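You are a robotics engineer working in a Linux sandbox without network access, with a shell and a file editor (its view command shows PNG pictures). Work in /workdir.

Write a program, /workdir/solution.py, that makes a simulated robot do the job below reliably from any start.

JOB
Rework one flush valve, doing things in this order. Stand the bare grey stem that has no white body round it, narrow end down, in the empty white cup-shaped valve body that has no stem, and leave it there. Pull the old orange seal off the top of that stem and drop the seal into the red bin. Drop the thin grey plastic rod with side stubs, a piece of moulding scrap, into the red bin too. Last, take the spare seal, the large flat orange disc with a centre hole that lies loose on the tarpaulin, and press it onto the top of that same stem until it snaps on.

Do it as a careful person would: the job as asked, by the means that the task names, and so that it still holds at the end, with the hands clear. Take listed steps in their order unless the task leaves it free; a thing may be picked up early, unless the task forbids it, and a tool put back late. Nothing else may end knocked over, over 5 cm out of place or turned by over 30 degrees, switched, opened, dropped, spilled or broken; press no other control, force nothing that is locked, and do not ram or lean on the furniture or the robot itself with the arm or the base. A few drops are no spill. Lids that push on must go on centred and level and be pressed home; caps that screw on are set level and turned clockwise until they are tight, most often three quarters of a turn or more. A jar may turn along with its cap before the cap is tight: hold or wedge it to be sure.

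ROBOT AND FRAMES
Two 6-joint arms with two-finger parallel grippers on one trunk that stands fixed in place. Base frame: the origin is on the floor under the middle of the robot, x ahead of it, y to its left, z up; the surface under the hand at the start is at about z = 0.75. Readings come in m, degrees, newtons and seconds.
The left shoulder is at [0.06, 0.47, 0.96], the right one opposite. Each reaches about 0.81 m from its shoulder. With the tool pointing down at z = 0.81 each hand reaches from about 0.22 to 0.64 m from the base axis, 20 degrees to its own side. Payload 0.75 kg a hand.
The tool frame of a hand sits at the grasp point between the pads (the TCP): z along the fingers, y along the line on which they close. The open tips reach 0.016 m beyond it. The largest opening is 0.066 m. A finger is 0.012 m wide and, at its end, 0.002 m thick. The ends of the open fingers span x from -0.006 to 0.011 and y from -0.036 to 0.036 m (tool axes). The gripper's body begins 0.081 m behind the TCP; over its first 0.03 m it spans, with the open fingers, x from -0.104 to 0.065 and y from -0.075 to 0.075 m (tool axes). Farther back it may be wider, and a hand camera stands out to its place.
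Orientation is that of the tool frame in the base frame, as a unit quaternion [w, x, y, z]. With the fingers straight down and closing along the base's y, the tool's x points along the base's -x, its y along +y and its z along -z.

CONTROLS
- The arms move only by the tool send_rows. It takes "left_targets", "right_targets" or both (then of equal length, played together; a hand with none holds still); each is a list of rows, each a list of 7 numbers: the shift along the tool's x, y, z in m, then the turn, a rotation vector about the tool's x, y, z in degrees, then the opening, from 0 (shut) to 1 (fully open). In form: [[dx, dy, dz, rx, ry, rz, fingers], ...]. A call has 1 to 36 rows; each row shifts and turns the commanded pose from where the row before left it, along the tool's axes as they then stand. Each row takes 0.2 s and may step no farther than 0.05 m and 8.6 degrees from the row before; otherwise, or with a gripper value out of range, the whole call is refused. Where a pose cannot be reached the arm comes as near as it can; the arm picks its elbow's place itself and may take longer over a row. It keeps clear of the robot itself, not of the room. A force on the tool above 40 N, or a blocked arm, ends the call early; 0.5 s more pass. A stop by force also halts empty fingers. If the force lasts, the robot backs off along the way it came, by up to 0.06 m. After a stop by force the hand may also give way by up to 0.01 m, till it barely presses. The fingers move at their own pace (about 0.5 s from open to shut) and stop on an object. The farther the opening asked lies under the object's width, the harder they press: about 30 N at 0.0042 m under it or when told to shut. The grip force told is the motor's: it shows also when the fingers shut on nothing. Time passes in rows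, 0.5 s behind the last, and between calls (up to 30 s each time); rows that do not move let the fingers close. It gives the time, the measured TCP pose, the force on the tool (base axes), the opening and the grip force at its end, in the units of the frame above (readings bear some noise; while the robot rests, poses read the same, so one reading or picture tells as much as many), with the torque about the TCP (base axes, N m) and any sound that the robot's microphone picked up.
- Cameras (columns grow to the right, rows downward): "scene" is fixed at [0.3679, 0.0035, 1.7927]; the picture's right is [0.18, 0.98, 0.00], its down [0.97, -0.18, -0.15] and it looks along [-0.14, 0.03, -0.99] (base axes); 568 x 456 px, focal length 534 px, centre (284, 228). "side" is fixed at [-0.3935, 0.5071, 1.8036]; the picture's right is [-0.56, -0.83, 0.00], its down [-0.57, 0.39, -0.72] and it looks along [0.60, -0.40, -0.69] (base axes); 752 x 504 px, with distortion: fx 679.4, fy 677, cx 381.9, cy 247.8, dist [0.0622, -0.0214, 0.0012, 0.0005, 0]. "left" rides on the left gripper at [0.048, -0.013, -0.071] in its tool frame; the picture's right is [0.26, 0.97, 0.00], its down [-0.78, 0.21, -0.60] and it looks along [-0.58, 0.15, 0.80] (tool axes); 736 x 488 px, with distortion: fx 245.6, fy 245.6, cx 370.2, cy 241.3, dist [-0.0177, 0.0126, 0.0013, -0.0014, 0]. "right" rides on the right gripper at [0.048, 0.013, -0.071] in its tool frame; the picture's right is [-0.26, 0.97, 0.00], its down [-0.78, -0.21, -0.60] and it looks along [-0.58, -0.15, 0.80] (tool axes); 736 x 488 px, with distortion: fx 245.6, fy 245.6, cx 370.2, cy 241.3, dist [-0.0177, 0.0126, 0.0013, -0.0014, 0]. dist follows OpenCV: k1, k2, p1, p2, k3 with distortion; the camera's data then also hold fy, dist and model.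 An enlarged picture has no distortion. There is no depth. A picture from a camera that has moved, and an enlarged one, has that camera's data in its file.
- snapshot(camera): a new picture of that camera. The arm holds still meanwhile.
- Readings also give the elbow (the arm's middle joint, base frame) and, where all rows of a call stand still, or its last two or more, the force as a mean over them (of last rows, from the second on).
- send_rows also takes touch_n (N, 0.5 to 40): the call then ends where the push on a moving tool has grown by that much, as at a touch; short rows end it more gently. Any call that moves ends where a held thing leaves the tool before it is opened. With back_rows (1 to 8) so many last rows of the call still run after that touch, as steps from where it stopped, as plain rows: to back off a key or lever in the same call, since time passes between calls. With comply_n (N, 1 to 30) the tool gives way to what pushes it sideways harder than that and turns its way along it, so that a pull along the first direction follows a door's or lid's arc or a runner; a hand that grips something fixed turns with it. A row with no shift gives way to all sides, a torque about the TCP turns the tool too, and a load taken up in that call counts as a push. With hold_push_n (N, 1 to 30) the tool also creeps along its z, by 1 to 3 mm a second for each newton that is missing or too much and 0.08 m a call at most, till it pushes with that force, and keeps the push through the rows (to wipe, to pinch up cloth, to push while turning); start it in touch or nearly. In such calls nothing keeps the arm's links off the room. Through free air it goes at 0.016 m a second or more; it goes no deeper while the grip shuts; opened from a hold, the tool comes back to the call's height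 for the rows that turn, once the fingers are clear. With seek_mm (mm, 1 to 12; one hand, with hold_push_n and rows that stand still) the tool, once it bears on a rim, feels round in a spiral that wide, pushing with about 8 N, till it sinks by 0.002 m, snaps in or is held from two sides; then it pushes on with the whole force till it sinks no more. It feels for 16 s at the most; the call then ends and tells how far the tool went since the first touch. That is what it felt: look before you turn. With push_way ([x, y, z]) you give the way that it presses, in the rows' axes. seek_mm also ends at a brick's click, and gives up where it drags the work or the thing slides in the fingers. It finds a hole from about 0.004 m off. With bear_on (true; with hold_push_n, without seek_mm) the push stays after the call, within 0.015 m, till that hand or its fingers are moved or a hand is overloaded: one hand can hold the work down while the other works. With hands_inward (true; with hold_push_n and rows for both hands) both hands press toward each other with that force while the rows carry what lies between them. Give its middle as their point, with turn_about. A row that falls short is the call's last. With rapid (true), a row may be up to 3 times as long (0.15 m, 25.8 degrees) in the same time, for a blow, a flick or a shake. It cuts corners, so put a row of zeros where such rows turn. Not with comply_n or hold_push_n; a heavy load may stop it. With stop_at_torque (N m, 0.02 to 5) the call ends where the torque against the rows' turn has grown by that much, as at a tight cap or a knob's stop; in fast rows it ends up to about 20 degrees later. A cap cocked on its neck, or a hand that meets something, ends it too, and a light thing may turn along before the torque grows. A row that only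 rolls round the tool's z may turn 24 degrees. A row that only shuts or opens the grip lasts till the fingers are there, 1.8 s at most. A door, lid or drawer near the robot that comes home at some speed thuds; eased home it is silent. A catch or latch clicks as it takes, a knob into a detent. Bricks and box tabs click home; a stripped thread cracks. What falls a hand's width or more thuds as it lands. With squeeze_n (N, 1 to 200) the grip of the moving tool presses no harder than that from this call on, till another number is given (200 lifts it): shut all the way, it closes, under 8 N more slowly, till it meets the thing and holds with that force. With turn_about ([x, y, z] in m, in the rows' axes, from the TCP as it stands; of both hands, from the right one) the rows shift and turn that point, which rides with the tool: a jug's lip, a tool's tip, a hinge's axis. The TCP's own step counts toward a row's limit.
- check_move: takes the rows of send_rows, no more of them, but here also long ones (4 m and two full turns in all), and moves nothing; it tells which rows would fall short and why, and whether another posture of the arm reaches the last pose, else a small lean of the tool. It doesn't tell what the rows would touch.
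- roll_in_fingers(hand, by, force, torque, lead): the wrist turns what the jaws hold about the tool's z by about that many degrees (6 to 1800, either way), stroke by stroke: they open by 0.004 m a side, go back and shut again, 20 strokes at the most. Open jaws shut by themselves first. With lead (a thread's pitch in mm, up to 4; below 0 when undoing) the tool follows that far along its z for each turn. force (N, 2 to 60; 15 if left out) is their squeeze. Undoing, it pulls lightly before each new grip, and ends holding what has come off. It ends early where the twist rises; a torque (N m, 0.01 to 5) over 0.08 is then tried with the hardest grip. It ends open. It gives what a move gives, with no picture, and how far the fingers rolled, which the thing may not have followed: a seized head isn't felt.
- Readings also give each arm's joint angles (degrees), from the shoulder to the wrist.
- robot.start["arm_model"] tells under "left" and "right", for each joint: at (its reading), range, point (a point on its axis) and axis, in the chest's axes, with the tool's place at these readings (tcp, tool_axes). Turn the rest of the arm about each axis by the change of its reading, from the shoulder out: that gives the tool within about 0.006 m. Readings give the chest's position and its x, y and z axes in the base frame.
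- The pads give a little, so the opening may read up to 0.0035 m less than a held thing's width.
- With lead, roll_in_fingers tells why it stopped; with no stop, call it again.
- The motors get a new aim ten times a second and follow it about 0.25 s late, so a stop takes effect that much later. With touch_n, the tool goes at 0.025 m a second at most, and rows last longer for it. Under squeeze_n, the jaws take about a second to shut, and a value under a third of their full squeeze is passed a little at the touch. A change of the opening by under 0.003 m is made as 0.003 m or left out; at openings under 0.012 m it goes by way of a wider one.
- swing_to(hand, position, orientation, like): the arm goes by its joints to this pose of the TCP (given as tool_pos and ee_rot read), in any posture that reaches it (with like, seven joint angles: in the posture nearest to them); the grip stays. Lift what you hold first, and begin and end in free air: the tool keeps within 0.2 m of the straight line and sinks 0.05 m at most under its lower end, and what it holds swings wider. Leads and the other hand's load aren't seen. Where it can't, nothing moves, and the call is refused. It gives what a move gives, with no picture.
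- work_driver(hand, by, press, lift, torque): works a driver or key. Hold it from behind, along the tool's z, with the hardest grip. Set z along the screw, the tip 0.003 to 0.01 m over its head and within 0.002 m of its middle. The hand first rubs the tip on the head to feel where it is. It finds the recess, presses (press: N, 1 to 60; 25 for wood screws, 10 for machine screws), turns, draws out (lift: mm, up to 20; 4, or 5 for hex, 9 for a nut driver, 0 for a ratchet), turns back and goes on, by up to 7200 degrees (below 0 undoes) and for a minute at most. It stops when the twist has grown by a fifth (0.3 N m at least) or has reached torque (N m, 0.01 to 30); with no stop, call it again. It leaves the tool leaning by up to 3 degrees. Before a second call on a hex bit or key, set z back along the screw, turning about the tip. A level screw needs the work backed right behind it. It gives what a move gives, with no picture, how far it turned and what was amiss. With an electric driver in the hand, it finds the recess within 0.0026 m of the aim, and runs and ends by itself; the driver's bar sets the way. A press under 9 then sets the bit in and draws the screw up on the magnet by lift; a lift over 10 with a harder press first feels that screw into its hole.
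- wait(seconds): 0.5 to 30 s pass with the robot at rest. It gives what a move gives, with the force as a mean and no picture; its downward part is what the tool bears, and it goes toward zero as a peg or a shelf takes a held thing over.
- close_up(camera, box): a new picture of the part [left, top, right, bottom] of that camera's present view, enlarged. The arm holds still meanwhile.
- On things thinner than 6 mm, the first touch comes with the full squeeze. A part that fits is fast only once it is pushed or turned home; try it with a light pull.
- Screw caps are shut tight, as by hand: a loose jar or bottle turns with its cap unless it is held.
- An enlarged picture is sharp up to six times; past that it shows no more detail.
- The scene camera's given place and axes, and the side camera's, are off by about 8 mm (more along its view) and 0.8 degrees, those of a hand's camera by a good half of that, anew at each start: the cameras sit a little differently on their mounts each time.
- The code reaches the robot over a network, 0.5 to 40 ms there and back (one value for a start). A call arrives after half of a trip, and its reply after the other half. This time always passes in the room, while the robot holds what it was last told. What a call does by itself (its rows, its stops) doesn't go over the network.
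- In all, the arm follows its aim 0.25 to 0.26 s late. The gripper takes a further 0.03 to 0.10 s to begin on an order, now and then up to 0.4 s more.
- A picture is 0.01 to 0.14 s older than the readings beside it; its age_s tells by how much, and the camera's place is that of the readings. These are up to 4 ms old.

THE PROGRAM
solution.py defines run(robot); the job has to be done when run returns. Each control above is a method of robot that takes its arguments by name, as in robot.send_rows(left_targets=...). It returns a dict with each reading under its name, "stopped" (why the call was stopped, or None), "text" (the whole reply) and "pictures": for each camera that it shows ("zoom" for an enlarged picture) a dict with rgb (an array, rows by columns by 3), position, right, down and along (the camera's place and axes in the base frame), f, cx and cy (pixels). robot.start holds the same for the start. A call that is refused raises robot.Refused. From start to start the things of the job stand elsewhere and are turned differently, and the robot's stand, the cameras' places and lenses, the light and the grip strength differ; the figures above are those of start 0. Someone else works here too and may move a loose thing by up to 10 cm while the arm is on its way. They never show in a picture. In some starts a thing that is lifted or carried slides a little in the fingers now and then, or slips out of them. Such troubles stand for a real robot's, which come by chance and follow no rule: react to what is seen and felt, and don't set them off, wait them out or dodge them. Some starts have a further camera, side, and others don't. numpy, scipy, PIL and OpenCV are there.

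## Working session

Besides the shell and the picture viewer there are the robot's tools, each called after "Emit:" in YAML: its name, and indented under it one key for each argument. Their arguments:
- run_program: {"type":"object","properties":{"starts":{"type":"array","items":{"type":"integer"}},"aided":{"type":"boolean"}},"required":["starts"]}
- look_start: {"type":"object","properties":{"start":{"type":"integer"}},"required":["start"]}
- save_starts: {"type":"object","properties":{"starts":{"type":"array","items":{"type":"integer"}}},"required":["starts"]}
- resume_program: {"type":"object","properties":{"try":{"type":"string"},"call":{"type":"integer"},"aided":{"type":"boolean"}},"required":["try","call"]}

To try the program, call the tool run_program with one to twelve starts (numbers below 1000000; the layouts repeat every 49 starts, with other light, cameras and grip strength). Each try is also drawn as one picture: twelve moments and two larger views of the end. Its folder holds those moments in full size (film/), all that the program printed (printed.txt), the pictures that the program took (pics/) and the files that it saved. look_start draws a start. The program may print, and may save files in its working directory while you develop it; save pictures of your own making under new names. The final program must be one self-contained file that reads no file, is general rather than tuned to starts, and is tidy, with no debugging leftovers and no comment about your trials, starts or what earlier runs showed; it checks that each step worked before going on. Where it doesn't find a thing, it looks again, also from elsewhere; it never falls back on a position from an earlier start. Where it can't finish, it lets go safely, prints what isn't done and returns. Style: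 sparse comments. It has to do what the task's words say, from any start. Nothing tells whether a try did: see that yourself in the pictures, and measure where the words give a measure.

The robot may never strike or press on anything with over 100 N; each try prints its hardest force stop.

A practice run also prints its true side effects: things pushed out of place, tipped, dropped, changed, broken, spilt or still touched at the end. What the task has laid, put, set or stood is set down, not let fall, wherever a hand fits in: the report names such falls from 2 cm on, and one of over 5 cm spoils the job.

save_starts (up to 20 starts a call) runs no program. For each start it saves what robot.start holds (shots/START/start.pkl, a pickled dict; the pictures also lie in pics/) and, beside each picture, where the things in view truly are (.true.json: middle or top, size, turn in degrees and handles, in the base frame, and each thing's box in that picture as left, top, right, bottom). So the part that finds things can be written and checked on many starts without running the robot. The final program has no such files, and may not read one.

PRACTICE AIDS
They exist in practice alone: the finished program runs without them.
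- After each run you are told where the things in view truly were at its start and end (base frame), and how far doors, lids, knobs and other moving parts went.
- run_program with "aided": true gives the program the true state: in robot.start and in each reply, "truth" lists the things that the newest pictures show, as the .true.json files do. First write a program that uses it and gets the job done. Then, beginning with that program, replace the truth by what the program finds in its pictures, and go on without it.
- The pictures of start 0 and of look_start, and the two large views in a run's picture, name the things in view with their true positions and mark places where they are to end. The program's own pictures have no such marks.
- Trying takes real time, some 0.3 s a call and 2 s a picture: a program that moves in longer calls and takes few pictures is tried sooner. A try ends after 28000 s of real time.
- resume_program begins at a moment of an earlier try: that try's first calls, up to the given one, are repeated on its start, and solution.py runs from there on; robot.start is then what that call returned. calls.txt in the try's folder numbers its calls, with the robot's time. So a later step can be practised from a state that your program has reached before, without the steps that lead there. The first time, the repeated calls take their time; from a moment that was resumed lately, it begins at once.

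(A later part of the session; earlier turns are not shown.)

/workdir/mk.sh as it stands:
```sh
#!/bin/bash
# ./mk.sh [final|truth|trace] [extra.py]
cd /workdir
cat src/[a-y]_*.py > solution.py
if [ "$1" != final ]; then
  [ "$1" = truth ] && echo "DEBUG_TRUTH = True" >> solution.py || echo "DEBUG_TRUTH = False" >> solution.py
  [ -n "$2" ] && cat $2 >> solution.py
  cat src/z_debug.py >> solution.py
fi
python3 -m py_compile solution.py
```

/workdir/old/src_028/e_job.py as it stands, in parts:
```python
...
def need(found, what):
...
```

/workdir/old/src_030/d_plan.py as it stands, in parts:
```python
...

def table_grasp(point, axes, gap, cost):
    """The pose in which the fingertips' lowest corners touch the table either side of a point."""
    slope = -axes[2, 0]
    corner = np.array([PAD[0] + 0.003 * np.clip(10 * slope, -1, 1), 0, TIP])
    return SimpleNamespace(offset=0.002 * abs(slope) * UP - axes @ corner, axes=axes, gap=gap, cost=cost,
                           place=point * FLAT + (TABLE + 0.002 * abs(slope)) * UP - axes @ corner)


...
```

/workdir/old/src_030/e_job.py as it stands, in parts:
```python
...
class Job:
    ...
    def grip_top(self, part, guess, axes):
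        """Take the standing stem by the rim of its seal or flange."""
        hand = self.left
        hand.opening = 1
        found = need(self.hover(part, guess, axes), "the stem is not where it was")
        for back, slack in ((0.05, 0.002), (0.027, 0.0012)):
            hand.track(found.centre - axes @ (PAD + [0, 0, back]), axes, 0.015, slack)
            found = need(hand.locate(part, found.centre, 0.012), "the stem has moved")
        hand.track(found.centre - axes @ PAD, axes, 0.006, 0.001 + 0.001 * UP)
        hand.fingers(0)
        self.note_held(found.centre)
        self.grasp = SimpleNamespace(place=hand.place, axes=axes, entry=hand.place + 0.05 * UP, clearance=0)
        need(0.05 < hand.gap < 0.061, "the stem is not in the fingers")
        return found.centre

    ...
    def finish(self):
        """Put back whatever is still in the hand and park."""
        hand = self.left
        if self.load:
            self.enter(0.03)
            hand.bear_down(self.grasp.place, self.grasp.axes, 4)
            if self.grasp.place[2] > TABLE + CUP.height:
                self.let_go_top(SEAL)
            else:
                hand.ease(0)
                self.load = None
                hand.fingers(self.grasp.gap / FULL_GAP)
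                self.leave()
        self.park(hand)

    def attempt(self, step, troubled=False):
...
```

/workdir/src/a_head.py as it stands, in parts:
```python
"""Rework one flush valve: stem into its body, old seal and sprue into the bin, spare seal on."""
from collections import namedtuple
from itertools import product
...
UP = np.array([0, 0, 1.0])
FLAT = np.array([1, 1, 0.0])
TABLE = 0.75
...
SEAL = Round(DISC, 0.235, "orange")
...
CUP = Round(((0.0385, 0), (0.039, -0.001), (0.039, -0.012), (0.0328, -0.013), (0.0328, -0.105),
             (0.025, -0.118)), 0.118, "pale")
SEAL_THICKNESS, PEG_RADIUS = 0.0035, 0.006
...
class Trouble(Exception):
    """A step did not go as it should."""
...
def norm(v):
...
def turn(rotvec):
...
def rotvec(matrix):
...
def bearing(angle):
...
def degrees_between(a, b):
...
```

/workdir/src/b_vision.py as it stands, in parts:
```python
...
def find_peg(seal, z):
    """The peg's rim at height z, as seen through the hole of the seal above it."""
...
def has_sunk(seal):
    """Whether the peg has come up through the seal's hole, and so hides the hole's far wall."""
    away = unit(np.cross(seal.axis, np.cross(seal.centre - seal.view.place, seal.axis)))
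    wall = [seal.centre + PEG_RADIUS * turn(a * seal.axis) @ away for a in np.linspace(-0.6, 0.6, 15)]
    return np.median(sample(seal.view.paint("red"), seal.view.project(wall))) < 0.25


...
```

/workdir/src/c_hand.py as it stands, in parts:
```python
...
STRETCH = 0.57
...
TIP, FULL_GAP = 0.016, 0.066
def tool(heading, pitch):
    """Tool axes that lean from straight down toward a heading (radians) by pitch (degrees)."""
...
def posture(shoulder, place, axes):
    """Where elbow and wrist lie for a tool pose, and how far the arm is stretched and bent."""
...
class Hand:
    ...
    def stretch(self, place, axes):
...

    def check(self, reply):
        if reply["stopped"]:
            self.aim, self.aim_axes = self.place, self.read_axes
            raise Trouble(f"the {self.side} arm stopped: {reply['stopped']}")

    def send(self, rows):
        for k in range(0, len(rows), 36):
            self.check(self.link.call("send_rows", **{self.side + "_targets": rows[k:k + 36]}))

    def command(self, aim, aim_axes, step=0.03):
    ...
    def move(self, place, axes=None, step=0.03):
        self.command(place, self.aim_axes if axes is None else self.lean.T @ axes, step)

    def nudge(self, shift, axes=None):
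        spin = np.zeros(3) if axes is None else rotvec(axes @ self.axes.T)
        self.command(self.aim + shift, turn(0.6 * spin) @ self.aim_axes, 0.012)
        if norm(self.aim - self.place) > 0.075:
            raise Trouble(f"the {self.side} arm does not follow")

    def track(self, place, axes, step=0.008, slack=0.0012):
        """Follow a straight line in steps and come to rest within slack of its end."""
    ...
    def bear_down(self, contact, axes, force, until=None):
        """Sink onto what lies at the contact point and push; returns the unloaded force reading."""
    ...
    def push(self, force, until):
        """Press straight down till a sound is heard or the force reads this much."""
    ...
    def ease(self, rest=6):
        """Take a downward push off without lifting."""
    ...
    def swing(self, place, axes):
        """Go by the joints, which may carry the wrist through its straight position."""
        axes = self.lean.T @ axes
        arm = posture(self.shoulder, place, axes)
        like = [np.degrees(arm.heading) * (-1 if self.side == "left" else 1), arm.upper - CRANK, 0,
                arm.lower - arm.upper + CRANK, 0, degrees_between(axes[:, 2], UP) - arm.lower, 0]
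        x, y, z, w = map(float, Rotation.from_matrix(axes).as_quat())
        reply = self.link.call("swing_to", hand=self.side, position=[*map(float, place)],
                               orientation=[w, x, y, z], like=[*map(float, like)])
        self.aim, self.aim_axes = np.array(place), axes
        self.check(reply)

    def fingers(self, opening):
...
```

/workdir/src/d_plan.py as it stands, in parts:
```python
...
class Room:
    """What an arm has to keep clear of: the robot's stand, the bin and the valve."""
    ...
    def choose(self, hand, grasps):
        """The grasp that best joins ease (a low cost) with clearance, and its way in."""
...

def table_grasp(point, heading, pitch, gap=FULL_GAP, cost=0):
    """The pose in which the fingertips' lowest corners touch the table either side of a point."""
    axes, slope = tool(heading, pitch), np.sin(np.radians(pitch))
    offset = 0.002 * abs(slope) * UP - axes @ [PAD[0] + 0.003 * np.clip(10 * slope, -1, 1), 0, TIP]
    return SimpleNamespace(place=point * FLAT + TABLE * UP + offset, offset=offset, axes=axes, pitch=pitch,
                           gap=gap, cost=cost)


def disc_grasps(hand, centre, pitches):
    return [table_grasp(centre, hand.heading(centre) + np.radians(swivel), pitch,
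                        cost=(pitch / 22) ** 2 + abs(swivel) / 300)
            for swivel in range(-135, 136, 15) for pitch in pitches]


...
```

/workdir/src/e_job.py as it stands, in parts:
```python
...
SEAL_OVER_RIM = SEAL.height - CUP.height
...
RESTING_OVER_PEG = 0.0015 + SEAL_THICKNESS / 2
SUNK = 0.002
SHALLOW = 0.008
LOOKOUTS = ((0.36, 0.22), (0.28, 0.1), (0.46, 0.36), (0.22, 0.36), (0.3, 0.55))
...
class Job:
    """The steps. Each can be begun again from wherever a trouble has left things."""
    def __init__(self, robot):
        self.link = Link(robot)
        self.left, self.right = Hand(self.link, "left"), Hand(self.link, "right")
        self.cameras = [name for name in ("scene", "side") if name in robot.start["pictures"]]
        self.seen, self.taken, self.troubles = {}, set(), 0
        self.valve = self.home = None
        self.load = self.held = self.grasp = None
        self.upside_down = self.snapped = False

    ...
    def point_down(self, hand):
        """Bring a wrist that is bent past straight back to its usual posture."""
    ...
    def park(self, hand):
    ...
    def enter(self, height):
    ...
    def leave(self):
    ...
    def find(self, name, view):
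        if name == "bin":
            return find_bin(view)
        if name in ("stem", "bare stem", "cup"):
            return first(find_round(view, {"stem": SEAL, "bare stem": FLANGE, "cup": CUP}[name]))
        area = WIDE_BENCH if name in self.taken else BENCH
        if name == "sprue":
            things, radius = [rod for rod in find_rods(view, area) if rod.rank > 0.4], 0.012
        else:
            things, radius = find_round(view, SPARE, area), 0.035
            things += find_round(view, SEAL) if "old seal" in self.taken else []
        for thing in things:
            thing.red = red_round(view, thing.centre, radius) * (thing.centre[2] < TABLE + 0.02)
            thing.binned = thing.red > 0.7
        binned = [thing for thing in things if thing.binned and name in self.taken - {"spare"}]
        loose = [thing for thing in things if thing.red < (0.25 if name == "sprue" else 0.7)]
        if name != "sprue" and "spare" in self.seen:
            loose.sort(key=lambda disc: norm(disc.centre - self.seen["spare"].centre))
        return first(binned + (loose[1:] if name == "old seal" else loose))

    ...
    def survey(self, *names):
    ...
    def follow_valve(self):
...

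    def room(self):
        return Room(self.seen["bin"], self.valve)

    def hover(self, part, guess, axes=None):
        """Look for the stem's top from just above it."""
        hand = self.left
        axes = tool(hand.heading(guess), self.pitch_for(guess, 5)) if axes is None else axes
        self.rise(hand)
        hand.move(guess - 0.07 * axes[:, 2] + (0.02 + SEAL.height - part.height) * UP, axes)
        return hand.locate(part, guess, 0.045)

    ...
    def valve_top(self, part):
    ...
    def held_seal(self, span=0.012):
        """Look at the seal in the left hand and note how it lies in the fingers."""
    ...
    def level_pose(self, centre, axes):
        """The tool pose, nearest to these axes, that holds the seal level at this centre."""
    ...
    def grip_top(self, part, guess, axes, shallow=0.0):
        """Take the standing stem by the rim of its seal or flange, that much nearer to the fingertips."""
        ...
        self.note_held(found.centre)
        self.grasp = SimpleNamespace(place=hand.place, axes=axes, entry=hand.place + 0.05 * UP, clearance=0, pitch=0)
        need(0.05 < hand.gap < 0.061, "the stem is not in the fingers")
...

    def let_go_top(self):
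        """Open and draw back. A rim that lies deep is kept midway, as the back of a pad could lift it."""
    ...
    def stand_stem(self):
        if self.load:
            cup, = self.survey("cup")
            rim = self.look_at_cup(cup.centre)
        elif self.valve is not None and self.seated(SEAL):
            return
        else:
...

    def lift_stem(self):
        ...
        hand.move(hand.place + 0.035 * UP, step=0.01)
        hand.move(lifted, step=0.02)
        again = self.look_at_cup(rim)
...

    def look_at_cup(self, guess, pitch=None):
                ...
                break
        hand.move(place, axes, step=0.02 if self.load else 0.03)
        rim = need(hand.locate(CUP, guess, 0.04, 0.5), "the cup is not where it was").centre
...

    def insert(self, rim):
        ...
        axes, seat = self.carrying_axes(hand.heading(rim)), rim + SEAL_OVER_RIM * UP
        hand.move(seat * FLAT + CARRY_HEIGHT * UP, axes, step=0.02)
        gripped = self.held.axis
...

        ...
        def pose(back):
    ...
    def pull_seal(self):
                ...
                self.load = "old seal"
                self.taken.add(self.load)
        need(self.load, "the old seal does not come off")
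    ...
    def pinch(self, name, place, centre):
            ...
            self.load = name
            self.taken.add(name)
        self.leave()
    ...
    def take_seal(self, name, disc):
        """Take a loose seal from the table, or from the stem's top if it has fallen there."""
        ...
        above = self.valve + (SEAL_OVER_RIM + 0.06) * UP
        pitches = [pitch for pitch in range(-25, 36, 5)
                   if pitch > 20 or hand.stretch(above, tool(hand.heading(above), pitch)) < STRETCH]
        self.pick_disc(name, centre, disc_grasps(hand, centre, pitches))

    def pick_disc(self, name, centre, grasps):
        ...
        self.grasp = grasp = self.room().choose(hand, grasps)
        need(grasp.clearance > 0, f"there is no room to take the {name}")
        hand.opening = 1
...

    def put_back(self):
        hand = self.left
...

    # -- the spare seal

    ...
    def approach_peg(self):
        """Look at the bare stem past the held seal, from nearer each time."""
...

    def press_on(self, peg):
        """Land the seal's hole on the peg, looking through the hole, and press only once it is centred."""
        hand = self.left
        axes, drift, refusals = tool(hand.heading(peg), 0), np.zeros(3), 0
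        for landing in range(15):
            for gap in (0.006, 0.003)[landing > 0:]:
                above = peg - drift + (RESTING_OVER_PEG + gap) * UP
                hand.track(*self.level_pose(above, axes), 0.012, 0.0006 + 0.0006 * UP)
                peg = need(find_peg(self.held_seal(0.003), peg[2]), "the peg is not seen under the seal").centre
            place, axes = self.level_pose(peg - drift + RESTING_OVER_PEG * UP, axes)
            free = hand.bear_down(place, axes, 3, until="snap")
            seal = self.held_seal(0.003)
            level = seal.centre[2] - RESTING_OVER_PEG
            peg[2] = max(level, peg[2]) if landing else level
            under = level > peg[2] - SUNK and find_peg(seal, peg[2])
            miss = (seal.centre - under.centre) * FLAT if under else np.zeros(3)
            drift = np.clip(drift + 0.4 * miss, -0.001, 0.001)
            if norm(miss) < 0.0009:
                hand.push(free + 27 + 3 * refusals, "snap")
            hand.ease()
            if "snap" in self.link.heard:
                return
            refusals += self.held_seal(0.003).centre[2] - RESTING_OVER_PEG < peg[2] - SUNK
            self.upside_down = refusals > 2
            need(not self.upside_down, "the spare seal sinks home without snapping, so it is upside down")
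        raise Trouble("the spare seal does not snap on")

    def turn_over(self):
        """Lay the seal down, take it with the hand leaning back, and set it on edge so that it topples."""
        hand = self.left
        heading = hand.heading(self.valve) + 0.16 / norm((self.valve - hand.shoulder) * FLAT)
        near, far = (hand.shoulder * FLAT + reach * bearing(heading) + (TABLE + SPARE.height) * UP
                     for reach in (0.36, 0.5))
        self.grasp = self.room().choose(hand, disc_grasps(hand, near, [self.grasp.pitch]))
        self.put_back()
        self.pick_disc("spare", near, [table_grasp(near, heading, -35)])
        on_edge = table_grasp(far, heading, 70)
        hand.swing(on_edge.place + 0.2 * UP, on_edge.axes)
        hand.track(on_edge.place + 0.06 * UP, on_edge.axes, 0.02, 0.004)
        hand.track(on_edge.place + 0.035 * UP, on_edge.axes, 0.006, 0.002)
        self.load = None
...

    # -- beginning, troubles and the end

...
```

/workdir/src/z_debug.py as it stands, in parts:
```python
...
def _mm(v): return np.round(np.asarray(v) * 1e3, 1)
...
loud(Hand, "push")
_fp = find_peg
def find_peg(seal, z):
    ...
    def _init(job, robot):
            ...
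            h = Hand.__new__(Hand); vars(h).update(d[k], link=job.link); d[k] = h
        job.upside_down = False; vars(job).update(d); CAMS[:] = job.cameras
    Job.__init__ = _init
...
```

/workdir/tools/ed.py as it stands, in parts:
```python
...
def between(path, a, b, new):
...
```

```bash
cd /workdir && python3 - <<'EOF'
from tools.ed import *
sub(V,'''    wall = [seal.centre + PEG_RADIUS * turn(a * seal.axis) @ away for a in np.linspace(-0.6, 0.6, 15)]
''','''    wall = [seal.centre - 0.0006 * seal.axis + PEG_RADIUS * turn(a * seal.axis) @ away
            for a in np.linspace(-0.6, 0.6, 15)]
''')
between(J,"    def press_on(self, peg):","    # -- beginning, troubles and the end",'''    def press_on(self, peg):
        """Land the seal's hole on the peg and press once it is centred; False if it is upside down."""
        hand = self.left
        axes, drift, refusals = tool(hand.heading(peg), 0), np.zeros(3), 0
        for landing in range(15):
            for gap in (0.006, 0.003)[landing > 0:]:
                above = peg - drift + (RESTING_OVER_PEG + gap) * UP
                hand.track(*self.level_pose(above, axes), 0.012, 0.0006 + 0.0006 * UP)
                peg = need(find_peg(self.held_seal(0.003), peg[2]), "the peg is not seen under the seal").centre
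            place, axes = self.level_pose(peg - drift + RESTING_OVER_PEG * UP, axes)
            free = hand.bear_down(place, axes, 6, until="snap")
            seal, miss = self.held_seal(0.003), np.zeros(3)
            if not has_sunk(seal):
                peg[2] = seal.centre[2] - RESTING_OVER_PEG
                under = find_peg(seal, peg[2])
                miss = (seal.centre - under.centre) * FLAT if under else miss
                drift = np.clip(drift + 0.4 * miss, -0.001, 0.001)
            if norm(miss) < 0.0008:
                hand.push(free + 27 + 3 * refusals, "snap")
            hand.ease()
            if "snap" in self.link.heard:
                return True
            refusals += norm(miss) < 0.0008 and has_sunk(self.held_seal(0.003))
            if refusals and self.taken["spare"] > 1:
                return False
        raise Trouble("the spare seal does not snap on")

    def turn_over(self):
        """Take the seal off the peg with the hand leaning back, and set it on edge so that it topples over."""
        hand, top = self.left, self.valve + SEAL_OVER_RIM * UP
        self.let_go_top()
        for swivel in np.radians(range(0, 121, 15)):
            axes = tool(hand.heading(top) + swivel, -35)
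            if hand.stretch(top + 0.02 * UP - 0.07 * axes[:, 2], axes) < STRETCH - 0.01:
                break
        self.grip_top(SEAL, top, axes, SHALLOW)
        self.load = "spare"
        self.leave()
        heading = hand.heading(top) + 0.16 / norm((top - hand.shoulder) * FLAT)
        on_edge, axes = hand.shoulder * FLAT + 0.5 * bearing(heading) + (TABLE + 0.042) * UP, tool(heading, 68)
        hand.move(on_edge + 0.28 * UP - 0.1 * bearing(heading), tool(heading, 10))
        hand.swing(on_edge + 0.16 * UP, axes)
        for height, slack in ((0.02, 0.004), (0, 0.002)):
            hand.track(on_edge + height * UP - axes @ self.held.offset, axes, 0.012, slack)
        self.load = None
        hand.fingers(1)
        self.point_down(hand)

    def fit_spare(self):
        if not self.snapped:
            if self.load:
                self.follow_valve()
            else:
                self.take_seal("spare", *self.survey("spare"))
            peg = self.approach_peg()
            self.link.heard = ""
            try:
                if not self.press_on(peg):
                    self.turn_over()
                    raise Trouble("the spare seal was upside down")
            finally:
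                if "snap" in self.link.heard:
                    self.snapped, self.load = True, None
            self.let_go_top()
        self.valve_top(SEAL)

''')
sub(J,"self.upside_down = self.snapped = False","self.snapped = False")
sub(J,"SUNK = 0.002\n","")
sub(J,"{}, set(), 0","{}, Counter(), 0")
sub(J,"name in self.taken - {\"spare\"}]","name in self.taken and name != \"spare\"]")
sub(J,"self.taken.add(self.load)","self.taken[self.load] += 1")
sub(J,"self.taken.add(name)","self.taken[name] += 1")
sub(A,"import namedtuple","import Counter, namedtuple")
sub(J,"range(-25, 36, 5)","range(-10, 36, 5)")
between(J,"        self.pick_disc(name, centre, disc","        need(grasp.clearance > 0, f\"there is no room to take the {name}",'''        self.grasp = grasp = Room(self.seen["bin"], self.valve).choose(hand, disc_grasps(hand, centre, pitches))
''')
between(J,"    def room(self):","    def hover(","")
between(J,"    def put_back(self):","    # -- the spare seal","")
sub(J,'''        if self.load:
            self.put_back()
        self.park(self.left)
''','''        """Put back whatever is still in the hand and park."""
        hand = self.left
        if self.load:
            self.enter(0.03)
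            hand.bear_down(self.grasp.place, self.grasp.axes, 4)
            if self.grasp.place[2] > TABLE + CUP.height:
                self.let_go_top()
            else:
                hand.ease(0)
                self.load = None
                hand.fingers(self.grasp.gap / FULL_GAP)
                self.leave()
        self.park(hand)
''')
sub(J,", clearance=0, pitch=0)",", clearance=0)")
sub(P,"axes=axes, pitch=pitch,\n                           gap=gap, cost=cost)","axes=axes, gap=gap, cost=cost)")
sub(P,"gap=FULL_GAP, cost=0):","gap, cost):")
sub(P,'''pitch,
                        cost=(pitch''','''pitch, FULL_GAP,
                        (pitch''')
sub(H,'''        self.command(place, self.aim_axes if axes is None else self.lean.T @ axes, step)''','''        step = min(step, 0.015) if self.holding else step
        self.command(place, self.aim_axes if axes is None else self.lean.T @ axes, step)''')
sub(J,"hand.move(lifted, step=0.02)","hand.move(lifted)")
sub(J,"hand.move(place, axes, step=0.02 if self.load else 0.03)","hand.move(place, axes)")
sub(J,"CARRY_HEIGHT * UP, axes, step=0.02)","CARRY_HEIGHT * UP, axes)")
sub(Z,"job.upside_down = False; vars(job).update(d);",'vars(job).update(d); job.taken = Counter(job.taken);')
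sub(Z,'_fp = find_peg','''_hs = has_sunk
def has_sunk(seal):
    r = _hs(seal); r and print("          sunk")
    return r
_fp = find_peg''')
EOF
grep -n "def take_seal" -A24 src/e_job.py | tail -16; ./mk.sh truth runs/030_start983/state_call386.txt && python3 tools/names.py
```

```text
482-        above = self.valve + (SEAL_OVER_RIM + 0.06) * UP
483-        pitches = [pitch for pitch in range(-10, 36, 5)
484-                   if pitch > 20 or hand.stretch(above, tool(hand.heading(above), pitch)) < STRETCH]
485-        self.grasp = grasp = Room(self.seen["bin"], self.valve).choose(hand, disc_grasps(hand, centre, pitches))
486-        need(grasp.clearance > 0, f"there is no room to take the {name}")
487-        hand.opening = 1
488-        self.enter(0.12)
489-        for height, span, slack in ((0.06, 0.045, 0.003), (0.03, 0.015, 0.002), (0.016, 0.01, 0.001)):
490-            centre = need(hand.locate(SPARE, centre, span), f"the {name} is not where it was").centre
491-            place = centre - SPARE.height * UP + grasp.offset
492-            hand.track(place + height * UP, grasp.axes, 0.012, slack + 0.003 * UP)
493-        self.pinch(name, place, centre)
494-
495-    # -- the spare seal
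496-
497-    def vantage(self, flange, height, share):
undefined set()
unused {'__getattr__'}
attrs? set()
```

Emit:
resume_program:
  try: "030_start983"
  call: 386
  aided: true

```text
start 983: the program ran to its end; ended at 664 s after 431 calls; force stops 0; side effects: spare seal was dropped, not set down; picture: runs/034_start983/film.png
truly, at the start (base frame, m): pull-out valve stem middle [0.43, 0.08, 0.869], turned -90.0 degrees; take-apart flush valve middle [0.35, 0.22, 0.809], turned -90.0 degrees; orange seal middle [0.43, 0.08, 0.985], turned -90.0 degrees; reject bin middle [0.32, -0.17, 0.812], turned 0.0 degrees; plastic sprue middle [0.252, 0.022, 0.753], turned -112.0 degrees; rubber washer middle [0.527, -0.113, 0.79], turned 25.0 degrees; rubber washer middle [0.507, -0.136, 0.778], turned 122.0 degrees; rubber washer middle [0.538, -0.104, 0.789], turned 144.0 degrees; rubber washer middle [0.514, -0.142, 0.778], turned 87.0 degrees; rubber washer middle [0.521, -0.152, 0.779], turned 82.0 degrees; rubber washer middle [0.527, -0.16, 0.779], turned -179.0 degrees; rubber washer middle [0.536, -0.173, 0.778], turned -121.0 degrees; rubber washer middle [0.589, -0.134, 0.806], turned -51.0 degrees; rubber washer middle [0.562, -0.139, 0.774], turned -118.0 degrees; rubber washer middle [0.548, -0.183, 0.776], turned -64.0 degrees; rubber washer middle [0.562, -0.101, 0.753], turned -99.0 degrees
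truly, at the end (base frame, m): pull-out valve stem middle [0.347, 0.224, 0.869], turned -84.0 degrees; take-apart flush valve middle [0.346, 0.223, 0.809], turned -96.0 degrees; orange seal middle [0.304, -0.141, 0.756], turned -108.0 degrees; reject bin middle [0.32, -0.17, 0.812], turned 0.0 degrees; plastic sprue middle [0.274, -0.08, 0.757], turned 146.0 degrees; finished flush valve middle [0.428, 0.627, 0.809], turned -170.0 degrees; valve stem middle [0.423, 0.621, 0.807], slid to 0.0015 (shut 0.0, open -0.032); rubber washer middle [0.43, 0.744, 0.87], turned -111.0 degrees; valve base middle [0.433, 0.743, 0.872], turned -111.0 degrees; valve base middle [0.482, 0.698, 0.837], turned -170.0 degrees; rubber washer middle [0.48, 0.695, 0.836], turned -170.0 degrees; rubber washer middle [0.541, 0.607, 0.789], turned 146.0 degrees; valve base middle [0.539, 0.604, 0.789], turned 146.0 degrees; valve stem middle [0.348, 0.785, 0.827], slid to -0.0023 (shut 0.0, open -0.032); finished flush valve middle [0.358, 0.781, 0.832], turned -111.0 degrees; valve base middle [0.622, 0.484, 0.785], turned 17.0 degrees
truly, parts that move: valve stem slides from 0 (shut) to -32 (open) mm: 1.5 at the start, -7.3 to 1.5 on the way, -2.3 at the end
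Trouble: swing_to was refused: it found no way there; nothing moved.
Trouble: swing_to was refused: it found no way there; nothing moved.
Trouble: the left arm does not follow.
Trouble: the stem is not where it was.
Trouble: the spare can't be found.
Trouble: the spare can't be found.
Trouble: the spare can't be found.
Trouble: the spare can't be found.
Trouble: the left arm does not follow.
Not done: pressing the spare seal on.
Not done: pressing the spare seal on.
```

```bash
cd /workdir && cat > tv.sh <<'EOF'
#!/bin/bash
# ./tv.sh run t0 t1 [grep -v pattern]
awk -v a=$2 -v b=$3 '$1+0>0{t=$1+0} t>=a && t<=b' /workdir/runs/$1/trace.txt | grep -v "${4:-nudge\|ease\|vantage}" | sed 's/ *truth/  truth/; s/ old\[[^]]*\]\/[0-9]*//; s/ rod\[.*//; s/; the commanded pose.*//; s/  */ /g' | cut -c1-150
EOF
chmod +x tv.sh; ./tv.sh 034_start983 370 420 "nudge\|ease\|vantage\|track" | tail -32; grep -n "Trouble" runs/034_start983/trace.txt | head -4; grep -n "does not follow" -B14 runs/034_start983/trace.txt | head -16 | cut -c1-150
```

```text
 372.1 L locate FLANGE [0.3476 0.2223 0.9631] d [-1.2 -0.7 -0.3] n [-0.7 -0.2] fit 0.80
 376.0 L locate FLANGE [0.3453 0.2225 0.9638] d [-2.3 0.1 0.7] n [0. 0.] fit 0.56
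 386.6 L locate SEAL [0.3451 0.222 0.9986] d [ 0. 0. -0.] n [-0.4 0.5] fit 0.93
 peg [ 0.1 -1. -10. ]
 390.5 L locate SEAL [0.3452 0.2213 0.9944] d [ 0. 0. -0.] n [ 0.2 -0. ] fit 0.95
 peg [ 0.2 -0. -5.8]
 394.3 L bear at [ 1.6 -1.4 -1.2] free 4 F [ 5.1 -4.4 11.3] off [-1.4 1.1 -4. ]
 394.3 L locate SEAL [0.3471 0.2198 0.9906] d [0. 0. 0.] n [-0.4 0.3] fit 0.95
 peg [-0.9 1.2 -3.2]
 406.9 L locate SEAL [0.3449 0.2214 0.9922] d [-0. -0. 0.] n [-0.1 0. ] fit 0.94
 peg [ 1.1 -0.7 -4.9]
 415.0 L bear at [ 0. 0.3 -4.6] free 4 F [ 1.8 -2.6 12.2] off [-1.7 0.9 -5.4]
 415.0 L locate SEAL [0.3458 0.2215 0.986 ] d [-0. -0. 0.] n [-0.4 0.3] fit 0.94
 sunk
70:Trouble: swing_to was refused: it found no way there; nothing moved.
134:Trouble: swing_to was refused: it found no way there; nothing moved.
201:Trouble: the left arm does not follow.
209:Trouble: the stem is not where it was.
187- 573.7 L    nudge [-0. -0. -2.] at [351.3 217.3 988.4] F [ 18.1 -15.9  16. ]
188- 574.4 L    nudge [-0. -0. -2.] at [350.8 217.6 988.4] F [ 17.5 -15.1  17.5]
189- 575.2 L    nudge [-0. -0. -2.] at [350.7 217.7 988.3] F [ 17.  -14.4  19.8]
190- 575.9 L    nudge [-0. -0. -2.] at [350.1 218.1 988.4] F [ 17.5 -13.9  21.3]
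191- 576.6 L    nudge [-0. -0. -2.] at [349.6 218.2 988.1] F [ 16.1 -14.4  23. ]
192- 577.4 L    nudge [-0. -0. -2.] at [349.3 218.  988.1] F [ 14.5 -12.9  27. ]
193- 578.1 L    nudge [-0. -0. -2.] at [349.  218.3 988. ] F [ 15.2 -13.   27.3]
194- 578.8 L    nudge [-0. -0. -2.] at [348.7 218.7 988. ] F [ 14.3 -13.   29.3]
195- 579.5 L    nudge [-0. -0. -2.] at [348.7 218.7 988. ] F [ 13.8 -11.6  31.6]
196- 581.0 L ease [0.3484 0.2191 0.9884] F [-17.3  13.7   2.6]
197- 581.0 L locate SEAL [0.3423 0.2247 0.9847] d [0.  0.  0.2] n [-1.2  2.2] fit 0.93
198-          sunk
199- 581.0 L ease [0.3484 0.2191 0.9884] F [-17.3  13.7   2.6]
200- 582.4 L fingers 1 0.0657 [0.3489 0.219  0.9839] F [-12.9  10.8  -1.3]
201:Trouble: the left arm does not follow.
--
```

```bash
cd /workdir && sed -n '52,72p;201,216p' runs/034_start983/trace.txt | sed 's/ *truth/  truth/; s/ old\[[^]]*\]\/[0-9]*//; s/ rod\[.*//; s/  */ /g' | cut -c1-150
```

```text
 422.4 L ease [0.3447 0.2218 1.0003] F [-11.5 8.6 2.2]
 422.4 L locate SEAL [0.3442 0.2223 0.9859] d [-0. 0. 0.1] n [-0.6 0.9] fit 0.96
 sunk
 422.4 L ease [0.3447 0.2218 1.0003] F [-11.5 8.6 2.2]
 424.0 L fingers 1 0.066 [0.3449 0.2217 0.9949] F [-9.5 6.7 -3.1]
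 429.1 L track [0.3455 0.2214 1.0299] err [ 1.1 -0.7 1.3] off [-2.4 1.3 10.9] F [ 8.3 -10.3 0.9]
 429.1 L let go
 432.8 L locate SEAL [0.3494 0.2235 0.9852] d [ 4.1 1. -1.6] n [1.2 2.2] fit 1.00
 438.3 L track [0.3788 0.2337 1.0245] err [ 0.1 0.7 -0.2] off [-2.4 -0. 13.7] F [ 7.3 -1.5 -4.3]
 438.3 L locate SEAL [0.3471 0.2233 0.9869] d [-2.3 -0.1 1.7] n [-1.8 -0.2] fit 1.00
 442.2 L track [0.364 0.2292 1.0073] err [-0.3 0.8 0.8] off [-0.7 0.1 9.9] F [-5.2 0.9 -6.8]
 442.2 L locate SEAL [0.3474 0.2228 0.9868] d [ 0.4 -0.5 -0.1] n [0.2 0.2] fit 1.00
 445.3 L track [0.3541 0.2251 0.9916] err [ 0. 0.1 -0. ] off [-4.2 -0.2 10.2] F [20.8 -9.9 2.7]
 446.8 L fingers 0 0.0564 [0.3536 0.2247 0.9916] F [19.3 -8.5 1.2]
 446.8 L ease [0.3536 0.2247 0.9916] F [19.3 -8.5 1.2]
 449.9 L track [0.3536 0.2247 1.0216] err [0.4 0.1 0.2] off [-2.7 -1. 15.3] F [ -1.1 1.1 -10.3]
 450.8 L track [0.3536 0.2247 1.0416] err [ 0.9 -1. -0.1] off [-3.6 -0. 15.4] F [-1. 0.9 -9.6]
 truth stem[0.347, 0.223, 0.869]/0 cup[0.346, 0.223, 0.809]/0 spare[0.348, 0.222, 1.035]/180
Trouble: swing_to was refused: it found no way there; nothing moved.
 454.3 L ease [0.4473 0.3532 1.0631] F [ 8.7 -3.8 -3.1]
 truth stem[0.347, 0.223, 0.869]/0 cup[0.346, 0.223, 0.809]/0 spare[0.446, 0.354, 1.054]/136
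Trouble: the left arm does not follow.
 586.7 L ease [0.3571 0.2117 1.0052] F [-10.3 8.8 -4.1]
 588.8 L fingers 1 0.0657 [0.3502 0.2163 0.9784] F [ 20.5 -16.9 1.4]
 truth stem[0.347, 0.224, 0.869]/0 cup[0.346, 0.223, 0.809]/0 spare[0.346, 0.224, 0.985]/180
 588.8 L recovered at call 740 load None
 truth stem[0.347, 0.224, 0.869]/0 cup[0.346, 0.223, 0.809]/0 spare[0.346, 0.224, 0.985]/180
 591.9 L glance spare[0.3501 0.2244 0.985 ]
 594.6 L locate SEAL NONE [0.3501 0.2244 0.985 ]
Trouble: the stem is not where it was.
 594.6 L ease [0.3409 0.2307 0.9937] F [ 8.4 -6.6 5.5]
 597.1 L fingers 1 0.0657 [0.3406 0.2304 0.9905] F [ 5.9 -3.9 5.4]
 truth stem[0.347, 0.224, 0.869]/0 cup[0.346, 0.223, 0.809]/0 spare[0.344, 0.222, 0.988]/153
 597.1 L recovered at call 749 load None
 truth stem[0.347, 0.224, 0.869]/0 cup[0.346, 0.223, 0.809]/0 spare[0.344, 0.222, 0.988]/153
 599.4 TEXT call 752 heard: thud
 612.2 L glance spareNone
```

```bash
cd /workdir && ls runs/034_start983/state_call* | tr '\n' ' '; f=$(ls runs/034_start983/state_call* | head -1); cat > /tmp/e.py <<'EOF'
def run(robot):
    job = Job(robot); h = job.left
    def odd(o): return [l[:260] for l in o["text"].split("\n") if not l.startswith(("left", "right", "chest", "time"))]
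    print("joints", job.link.readings["left_joint angles"], h.place, np.degrees(rotvec(h.lean)))
    heading = h.heading(h.place)
    lean = h.lean
    for name, L, r, z, p in (("lean", lean, .5, .95, 68), ("nolean", np.eye(3), .5, .95, 68), ("nolean", np.eye(3), .55, 1.0, 80), ("lean", lean, .55, 1.0, 80)):
        h.lean = L
        try:
            h.swing(h.shoulder * FLAT + r * bearing(heading) + z * UP, tool(heading, p)); print("ok", name, r, z, p)
            job.point_down(h)
        except Trouble as t: print("no", name, r, z, p, t)
    h.lean = np.eye(3)
    base = h.shoulder * FLAT + .45 * bearing(heading) + 1.1 * UP
    h.move(base, tool(heading, 0)); print(h.place - base)
    for p in (-20, -35, -50, 0):
        h.move(base, tool(heading, p)); print(p, _mm(h.place - base), job.link.readings["left_joint angles"], degrees_between(h.axes[:, 2], -UP), odd(job.link.readings))
    for r in (.6, .7, .45):
        t = h.shoulder * FLAT + r * bearing(heading) + 1.1 * UP
        h.move(t); print(r, _mm(h.place - t), odd(job.link.readings))
EOF
cat $f /tmp/e.py > /tmp/e2.py; ./mk.sh truth /tmp/e2.py; echo $f
```

```text
runs/034_start983/state_call551.txt runs/034_start983/state_call651.txt runs/034_start983/state_call741.txt runs/034_start983/state_call750.txt runs/034_start983/state_call767.txt runs/034_start983/state_call783.txt runs/034_start983/state_call799.txt runs/034_start983/state_call816.txt runs/034_start983/state_call551.txt
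```

Emit:
resume_program:
  try: "034_start983"
  call: 551
  aided: true

```text
start 983: the program ran to its end; ended at 490 s after 18 calls; force stops 0; side effects: spare seal is still touched; picture: runs/035_start983/film.png
truly, at the start (base frame, m): pull-out valve stem middle [0.43, 0.08, 0.869], turned -90.0 degrees; take-apart flush valve middle [0.35, 0.22, 0.809], turned -90.0 degrees; orange seal middle [0.43, 0.08, 0.985], turned -90.0 degrees; reject bin middle [0.32, -0.17, 0.812], turned 0.0 degrees; plastic sprue middle [0.252, 0.022, 0.753], turned -112.0 degrees; rubber washer middle [0.527, -0.113, 0.79], turned 25.0 degrees; rubber washer middle [0.507, -0.136, 0.778], turned 122.0 degrees; rubber washer middle [0.538, -0.104, 0.789], turned 144.0 degrees; rubber washer middle [0.514, -0.142, 0.778], turned 87.0 degrees; rubber washer middle [0.521, -0.152, 0.779], turned 82.0 degrees; rubber washer middle [0.527, -0.16, 0.779], turned -179.0 degrees; rubber washer middle [0.536, -0.173, 0.778], turned -121.0 degrees; rubber washer middle [0.589, -0.134, 0.806], turned -51.0 degrees; rubber washer middle [0.562, -0.139, 0.774], turned -118.0 degrees; rubber washer middle [0.548, -0.183, 0.776], turned -64.0 degrees; rubber washer middle [0.562, -0.101, 0.753], turned -99.0 degrees
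truly, at the end (base frame, m): pull-out valve stem middle [0.346, 0.224, 0.869], turned -85.0 degrees; take-apart flush valve middle [0.346, 0.223, 0.809], turned -96.0 degrees; orange seal middle [0.304, -0.141, 0.756], turned -108.0 degrees; reject bin middle [0.32, -0.17, 0.812], turned 0.0 degrees; plastic sprue middle [0.274, -0.08, 0.757], turned 146.0 degrees; spare seal middle [0.426, 0.36, 1.024], turned 69.0 degrees; valve base middle [0.622, 0.484, 0.785], turned 17.0 degrees; finished flush valve middle [0.428, 0.627, 0.809], turned -170.0 degrees; valve stem middle [0.423, 0.621, 0.807], slid to 0.0015 (shut 0.0, open -0.032); valve stem middle [0.617, 0.581, 0.816], slid to 0.0004 (shut 0.0, open -0.032); rubber washer middle [0.541, 0.607, 0.789], turned 146.0 degrees; valve base middle [0.539, 0.604, 0.789], turned 146.0 degrees; finished flush valve middle [0.706, 0.511, 0.816], turned -141.0 degrees; valve base middle [0.482, 0.698, 0.837], turned -170.0 degrees; rubber washer middle [0.48, 0.695, 0.836], turned -170.0 degrees; rubber washer middle [0.43, 0.744, 0.87], turned -111.0 degrees
truly, parts that move: valve stem slides from 0 (shut) to -32 (open) mm: 1.5 at the start, -7.3 to 1.5 on the way, 0.4 at the end
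0.45 [-66.   20.1 -64.6] []
```

```bash
cd /workdir && cat runs/035_start983/trace.txt | sed 's/np.float64//g; s/  */ /g' | cut -c1-420
```

```text
joints [14.9, 2.6, 0.0, 86.8, 3.8, 81.6, -1.6] [0.4473 0.3532 1.0631] [ 3.3715 -0.1804 -0.0379]
no lean 0.5 0.95 68 swing_to was refused: it found no way there; nothing moved
 460.5 L swing [0.5395 0.327 0.9494] [16.5, 10.1, 0.0, 127.0, -0.3, -24.9, 0.0]
ok nolean 0.5 0.95 68
 464.1 L swing [0.4644 0.3495 1.0786] [16.6, -5.5, 0.0, 97.1, -0.1, 61.1, 0.1]
 466.6 L swing [0.5872 0.3119 0.9983] [16.7, 14.2, 0.0, 117.9, 0.1, -31.6, -0.2]
ok nolean 0.55 1.0 80
 469.9 L swing [0.4644 0.3485 1.0787] [16.6, -5.5, 0.0, 97.1, 0.2, 61.1, -0.3]
 472.4 L swing [0.587 0.3101 0.9979] [16.6, 14.6, 0.0, 118.1, -1.6, -33.0, 4.4]
ok lean 0.55 1.0 80
 475.7 L swing [0.4639 0.3471 1.079 ] [15.1, -5.8, 0.0, 97.5, 4.4, 60.5, -2.0]
[-0.0009 0.0009 -0.0059]
-20 [-0.4 0.4 -6. ] [16.7, 34.2, 0.0, 33.6, 0.0, 125.6, 0.0] 13.347812631489882 []
-35 [ 0. 0.1 -9.1] [16.7, 34.2, 0.0, 34.2, 0.0, 125.2, 0.0] 13.58632858992208 []
-50 [-1.7 0.7 -8.9] [16.7, 34.2, 0.0, 34.2, 0.1, 125.7, 0.0] 14.053183875460125 []
0 [ 1.4 0. -18.1] [16.8, -4.0, 0.0, 97.2, -0.1, 52.3, 0.2] 34.455776306995 []
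0.6 [-31.6 10.2 79.9] []
0.7 [-115. 35.2 89.4] []
0.45 [-66. 20.1 -64.6] []
```

```bash
cd /workdir && python3 - <<'EOF'
from tools.ed import *
between(H,"    def check(self, reply):","    def send(self, rows):",'''    def reaches(self, place, axes):
        arm = posture(self.shoulder, place, axes)
        return arm.stretch < STRETCH and arm.bend < 116

    def start_afresh(self, trouble=None):
        """After a stop, or a pose out of reach, the robot's rows go on from where the arm has got to."""
        self.aim, self.aim_axes = self.place, self.read_axes
        need(not trouble, f"the {self.side} arm {trouble}")

    def check(self, reply):
        if reply["stopped"]:
            self.start_afresh("was stopped: " + reply["stopped"])

''')
sub(H,'''self.lean.T @ axes, step)
''','''self.lean.T @ axes, step)
        short = max(norm(self.aim - self.place), 0.25 * norm(rotvec(self.aim_axes.T @ self.read_axes)))
        if short > 0.022:
            self.start_afresh(short > 0.04 and "falls short")
''')
sub(H,'''raise Trouble(f"the {self.side} arm does not follow")''','''self.start_afresh("does not follow")''')
sub(H,'''        axes = self.lean.T @ axes
        arm = posture''','''        arm = posture''')
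sub(J,"if hand.stretch(top + 0.02 * UP - 0.07 * axes[:, 2], axes) < STRETCH - 0.01:","if hand.reaches(top + 0.025 * UP - 0.07 * axes[:, 2], axes):")
EOF
grep -n "\.stretch(" src/e_job.py | cut -c1-190
```

```text
33:            while hand.stretch(place, hand.axes) > STRETCH:
56:            if max(hand.stretch(point + 0.02 * UP - back * axes[:, 2], axes) for back in (0, 0.07)) < STRETCH:
236:            while hand.stretch(lifted, tool(heading, pitch)) > STRETCH:
239:            if passes and hand.stretch(cup * FLAT + CARRY_HEIGHT * UP, tool(hand.heading(cup), pitch)) < STRETCH:
391:            if hand.stretch(place, axes) < STRETCH:
394:        while hand.stretch(entry, axes) > STRETCH:
457:        while hand.stretch(place, tool(hand.heading(place), 0)) > STRETCH:
484:                   if pitch > 20 or hand.stretch(above, tool(hand.heading(above), pitch)) < STRETCH]
509:            return norm(shift) + max(0, share - shown) + 5 * max(0, hand.stretch(place + shift, axes) - STRETCH)
```

```bash
cd /workdir && ./mk.sh truth runs/030_start983/state_call386.txt && python3 tools/names.py
```

```text
undefined set()
unused {'__getattr__'}
attrs? set()
```

Emit:
resume_program:
  try: "030_start983"
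  call: 386
  aided: true

```text
start 983: the program ran to its end; ended at 638 s after 379 calls; force stops 0; side effects: valve was pushed out of place; spare seal was dropped, not set down; picture: runs/036_start983/film.png
truly, at the start (base frame, m): pull-out valve stem middle [0.43, 0.08, 0.869], turned -90.0 degrees; take-apart flush valve middle [0.35, 0.22, 0.809], turned -90.0 degrees; orange seal middle [0.43, 0.08, 0.985], turned -90.0 degrees; reject bin middle [0.32, -0.17, 0.812], turned 0.0 degrees; plastic sprue middle [0.252, 0.022, 0.753], turned -112.0 degrees; rubber washer middle [0.527, -0.113, 0.79], turned 25.0 degrees; rubber washer middle [0.507, -0.136, 0.778], turned 122.0 degrees; rubber washer middle [0.538, -0.104, 0.789], turned 144.0 degrees; rubber washer middle [0.514, -0.142, 0.778], turned 87.0 degrees; rubber washer middle [0.521, -0.152, 0.779], turned 82.0 degrees; rubber washer middle [0.527, -0.16, 0.779], turned -179.0 degrees; rubber washer middle [0.536, -0.173, 0.778], turned -121.0 degrees; rubber washer middle [0.589, -0.134, 0.806], turned -51.0 degrees; rubber washer middle [0.562, -0.139, 0.774], turned -118.0 degrees; rubber washer middle [0.548, -0.183, 0.776], turned -64.0 degrees; rubber washer middle [0.562, -0.101, 0.753], turned -99.0 degrees
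truly, at the end (base frame, m): pull-out valve stem middle [0.348, 0.222, 0.869], turned -85.0 degrees; take-apart flush valve middle [0.347, 0.223, 0.809], turned -95.0 degrees; orange seal middle [0.304, -0.141, 0.756], turned -108.0 degrees; reject bin middle [0.32, -0.17, 0.812], turned 0.0 degrees; plastic sprue middle [0.274, -0.08, 0.757], turned 146.0 degrees; spare seal middle [0.348, 0.222, 0.985], turned -111.0 degrees; finished flush valve middle [0.424, 0.628, 0.794], turned -66.0 degrees; valve stem middle [0.418, 0.624, 0.793], slid to 0.0015 (shut 0.0, open -0.032); rubber washer middle [0.428, 0.746, 0.87], turned -110.0 degrees; valve base middle [0.431, 0.744, 0.872], turned -110.0 degrees; valve base middle [0.547, -0.347, 0.784], turned 131.0 degrees; valve base middle [0.505, 0.672, 0.812], turned -66.0 degrees; rubber washer middle [0.501, 0.67, 0.811], turned -66.0 degrees
truly, parts that move: valve stem slides from 0 (shut) to -32 (open) mm: 1.5 at the start, -7.3 to 1.5 on the way, 1.5 at the end
Trouble: the spare seal was upside down.
Trouble: the left arm was stopped: stopped in row 13 (left hand): the held thing left the tool; the commanded pose is now the measured one.
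Done.
Done.
```

```bash
cd /workdir && awk '/sunk/{f=1} f' runs/036_start983/trace.txt | grep -v "nudge\|ease\|vantage\|track\|peg\|locate [FS][LP]\|sunk" | sed 's/ *truth.*spare/  truth spare/; s/ rod\[.*//; s/; the commanded pose.*//; s/  */ /g' | cut -c1-130 | sed -n '6,42p'
```

```text
 461.3 L locate SEAL [0.3478 0.2215 0.9872] d [ 0.2 -0.4 -0.1] n [0.1 0.2] fit 1.00
 465.9 L fingers 0 0.0567 [0.3523 0.2249 0.9912] F [14.4 -5.5 0.1]
 truth spare[0.347, 0.221, 1.035]/180
 475.4 L swing [0.539 0.3263 0.9507] [16.5, 9.8, 0.0, 126.9, -1.0, -24.1, 0.8]
 487.3 L fingers 1 0.066 [0.5355 0.3271 0.7979] F [-5.4 1.4 9.4]
 491.5 L swing [0.4649 0.3497 1.079 ] [16.6, -5.5, 0.0, 97.0, 0.0, 61.2, -0.1]
 truth spare[0.513, 0.323, 0.752]/0
Trouble: the spare seal was upside down.
 492.9 L fingers 1 0.066 [0.4646 0.3496 1.0798] F [ 2.9 -0.4 -7.8]
 truth spare[0.513, 0.323, 0.752]/0
 492.9 L recovered at call 596 load None
 truth spare[0.513, 0.323, 0.752]/0
 494.7 L glance spare[0.5095 0.3204 0.752 ]
 494.7 L glance bare stem[0.3403 0.2214 0.962 ]
 494.7 L grasp clear 0.078 cost 0.00 gap 0.066 z [ 0. 0. -1.] y [0.3155 0.9489 0. ] entry [ 0. 0. 274.]
 516.5 L bear at [-0.4 -0.2 -0.1] free 6.1 F [-2.9 0.5 13.2] off [ 2.1 -0.2 -1.8]
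 520.9 L fingers 0 0.0564 [0.5144 0.3233 0.7666] F [ 1.7 -0.8 0.6]
 truth spare[0.514, 0.32, 1.028]/1
 534.0 L locate SEAL [0.5073 0.3221 1.0483] d [ 0.8 0.2 -0.3] n [-1.7 0.5] fit 0.92
 537.7 TEXT call 646 heard: thud, thud
 537.7 TEXT call 646 stopped in row 13 (left hand): the held thing left the tool
Trouble: the left arm was stopped: stopped in row 13 (left hand): the held thing left the tool
 539.4 L fingers 1 0.0657 [0.3862 0.1957 1.078 ] F [0. 0.5 0.6]
 truth spare[0.507, 0.322, 1.048]/1
 539.4 L recovered at call 648 load None
 truth spare[0.507, 0.322, 1.048]/1
 551.5 L glance spare[0.4166 0.517 0.752 ]
 554.2 L glance bare stem[0.3424 0.2206 0.962 ]
 554.2 L grasp clear 0.174 cost 0.00 gap 0.066 z [ 0. 0. -1.] y [-0.1312 0.9914 0. ] entry [ 0. 0. 274.]
 580.9 L bear at [ 1.4 -0. 0. ] free 6.6 F [-4.9 -1.4 12.6] off [-6.6 4.1 -7.8]
 584.6 L fingers 0 0.0561 [0.4058 0.5272 0.766 ] F [ 5. 0.3 -0.4]
 truth spare[0.42, 0.52, 1.026]/1
 597.1 L locate SEAL [0.4209 0.5206 1.0625] d [-0.6 -0.1 -0.4] n [-1.7 -0. ] fit 0.95
 602.5 L locate SEAL [0.3747 0.191 1.0615] d [ 0. -0. 0.1] n [-2.3 -0. ] fit 0.94
 615.2 L locate SEAL [0.3459 0.2221 0.9973] d [-0. 0. -0.] n [-0.2 0.3] fit 0.95
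 619.1 L locate SEAL [0.3456 0.2204 0.9955] d [-0. -0. 0.] n [-0.4 0.3] fit 0.94
 623.6 L bear at [ 0.9 -0.7 -4.5] free 5.4 F [ 6.4 -6.2 12.9] off [-1.4 1.7 -9.7]
```

```bash
cd /workdir && cat > solution.py <<'EOF'
def run(robot):
    robot.wait(seconds=1)
EOF
```

```text
(no output)
```

Emit:
resume_program:
  try: "030_start983"
  call: 386
  aided: true

```text
start 983: the program ran to its end; ended at 331 s after 1 calls; force stops 0; side effects: none; picture: runs/037_start983/film.png
truly, at the start (base frame, m): pull-out valve stem middle [0.43, 0.08, 0.869], turned -90.0 degrees; take-apart flush valve middle [0.35, 0.22, 0.809], turned -90.0 degrees; orange seal middle [0.43, 0.08, 0.985], turned -90.0 degrees; reject bin middle [0.32, -0.17, 0.812], turned 0.0 degrees; plastic sprue middle [0.252, 0.022, 0.753], turned -112.0 degrees; rubber washer middle [0.527, -0.113, 0.79], turned 25.0 degrees; rubber washer middle [0.507, -0.136, 0.778], turned 122.0 degrees; rubber washer middle [0.538, -0.104, 0.789], turned 144.0 degrees; rubber washer middle [0.514, -0.142, 0.778], turned 87.0 degrees; rubber washer middle [0.521, -0.152, 0.779], turned 82.0 degrees; rubber washer middle [0.527, -0.16, 0.779], turned -179.0 degrees; rubber washer middle [0.536, -0.173, 0.778], turned -121.0 degrees; rubber washer middle [0.589, -0.134, 0.806], turned -51.0 degrees; rubber washer middle [0.562, -0.139, 0.774], turned -118.0 degrees; rubber washer middle [0.548, -0.183, 0.776], turned -64.0 degrees; rubber washer middle [0.562, -0.101, 0.753], turned -99.0 degrees
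truly, at the end (base frame, m): pull-out valve stem middle [0.347, 0.223, 0.869], turned -84.0 degrees; take-apart flush valve middle [0.346, 0.223, 0.809], turned -96.0 degrees; orange seal middle [0.304, -0.141, 0.756], turned -108.0 degrees; reject bin middle [0.32, -0.17, 0.812], turned 0.0 degrees; plastic sprue middle [0.274, -0.08, 0.757], turned 146.0 degrees; spare seal middle [0.295, 0.433, 0.752], turned 124.0 degrees; finished flush valve middle [0.428, 0.627, 0.809], turned -170.0 degrees; valve stem middle [0.423, 0.621, 0.807], slid to 0.0015 (shut 0.0, open -0.032); rubber washer middle [0.43, 0.744, 0.87], turned -111.0 degrees; valve base middle [0.433, 0.743, 0.872], turned -111.0 degrees; valve base middle [0.482, 0.698, 0.837], turned -170.0 degrees; rubber washer middle [0.48, 0.695, 0.836], turned -170.0 degrees; valve base middle [0.547, -0.347, 0.784], turned 131.0 degrees
truly, parts that move: valve stem slides from 0 (shut) to -32 (open) mm: 1.5 at the start, 1.5 to 1.5 on the way, 1.5 at the end
```

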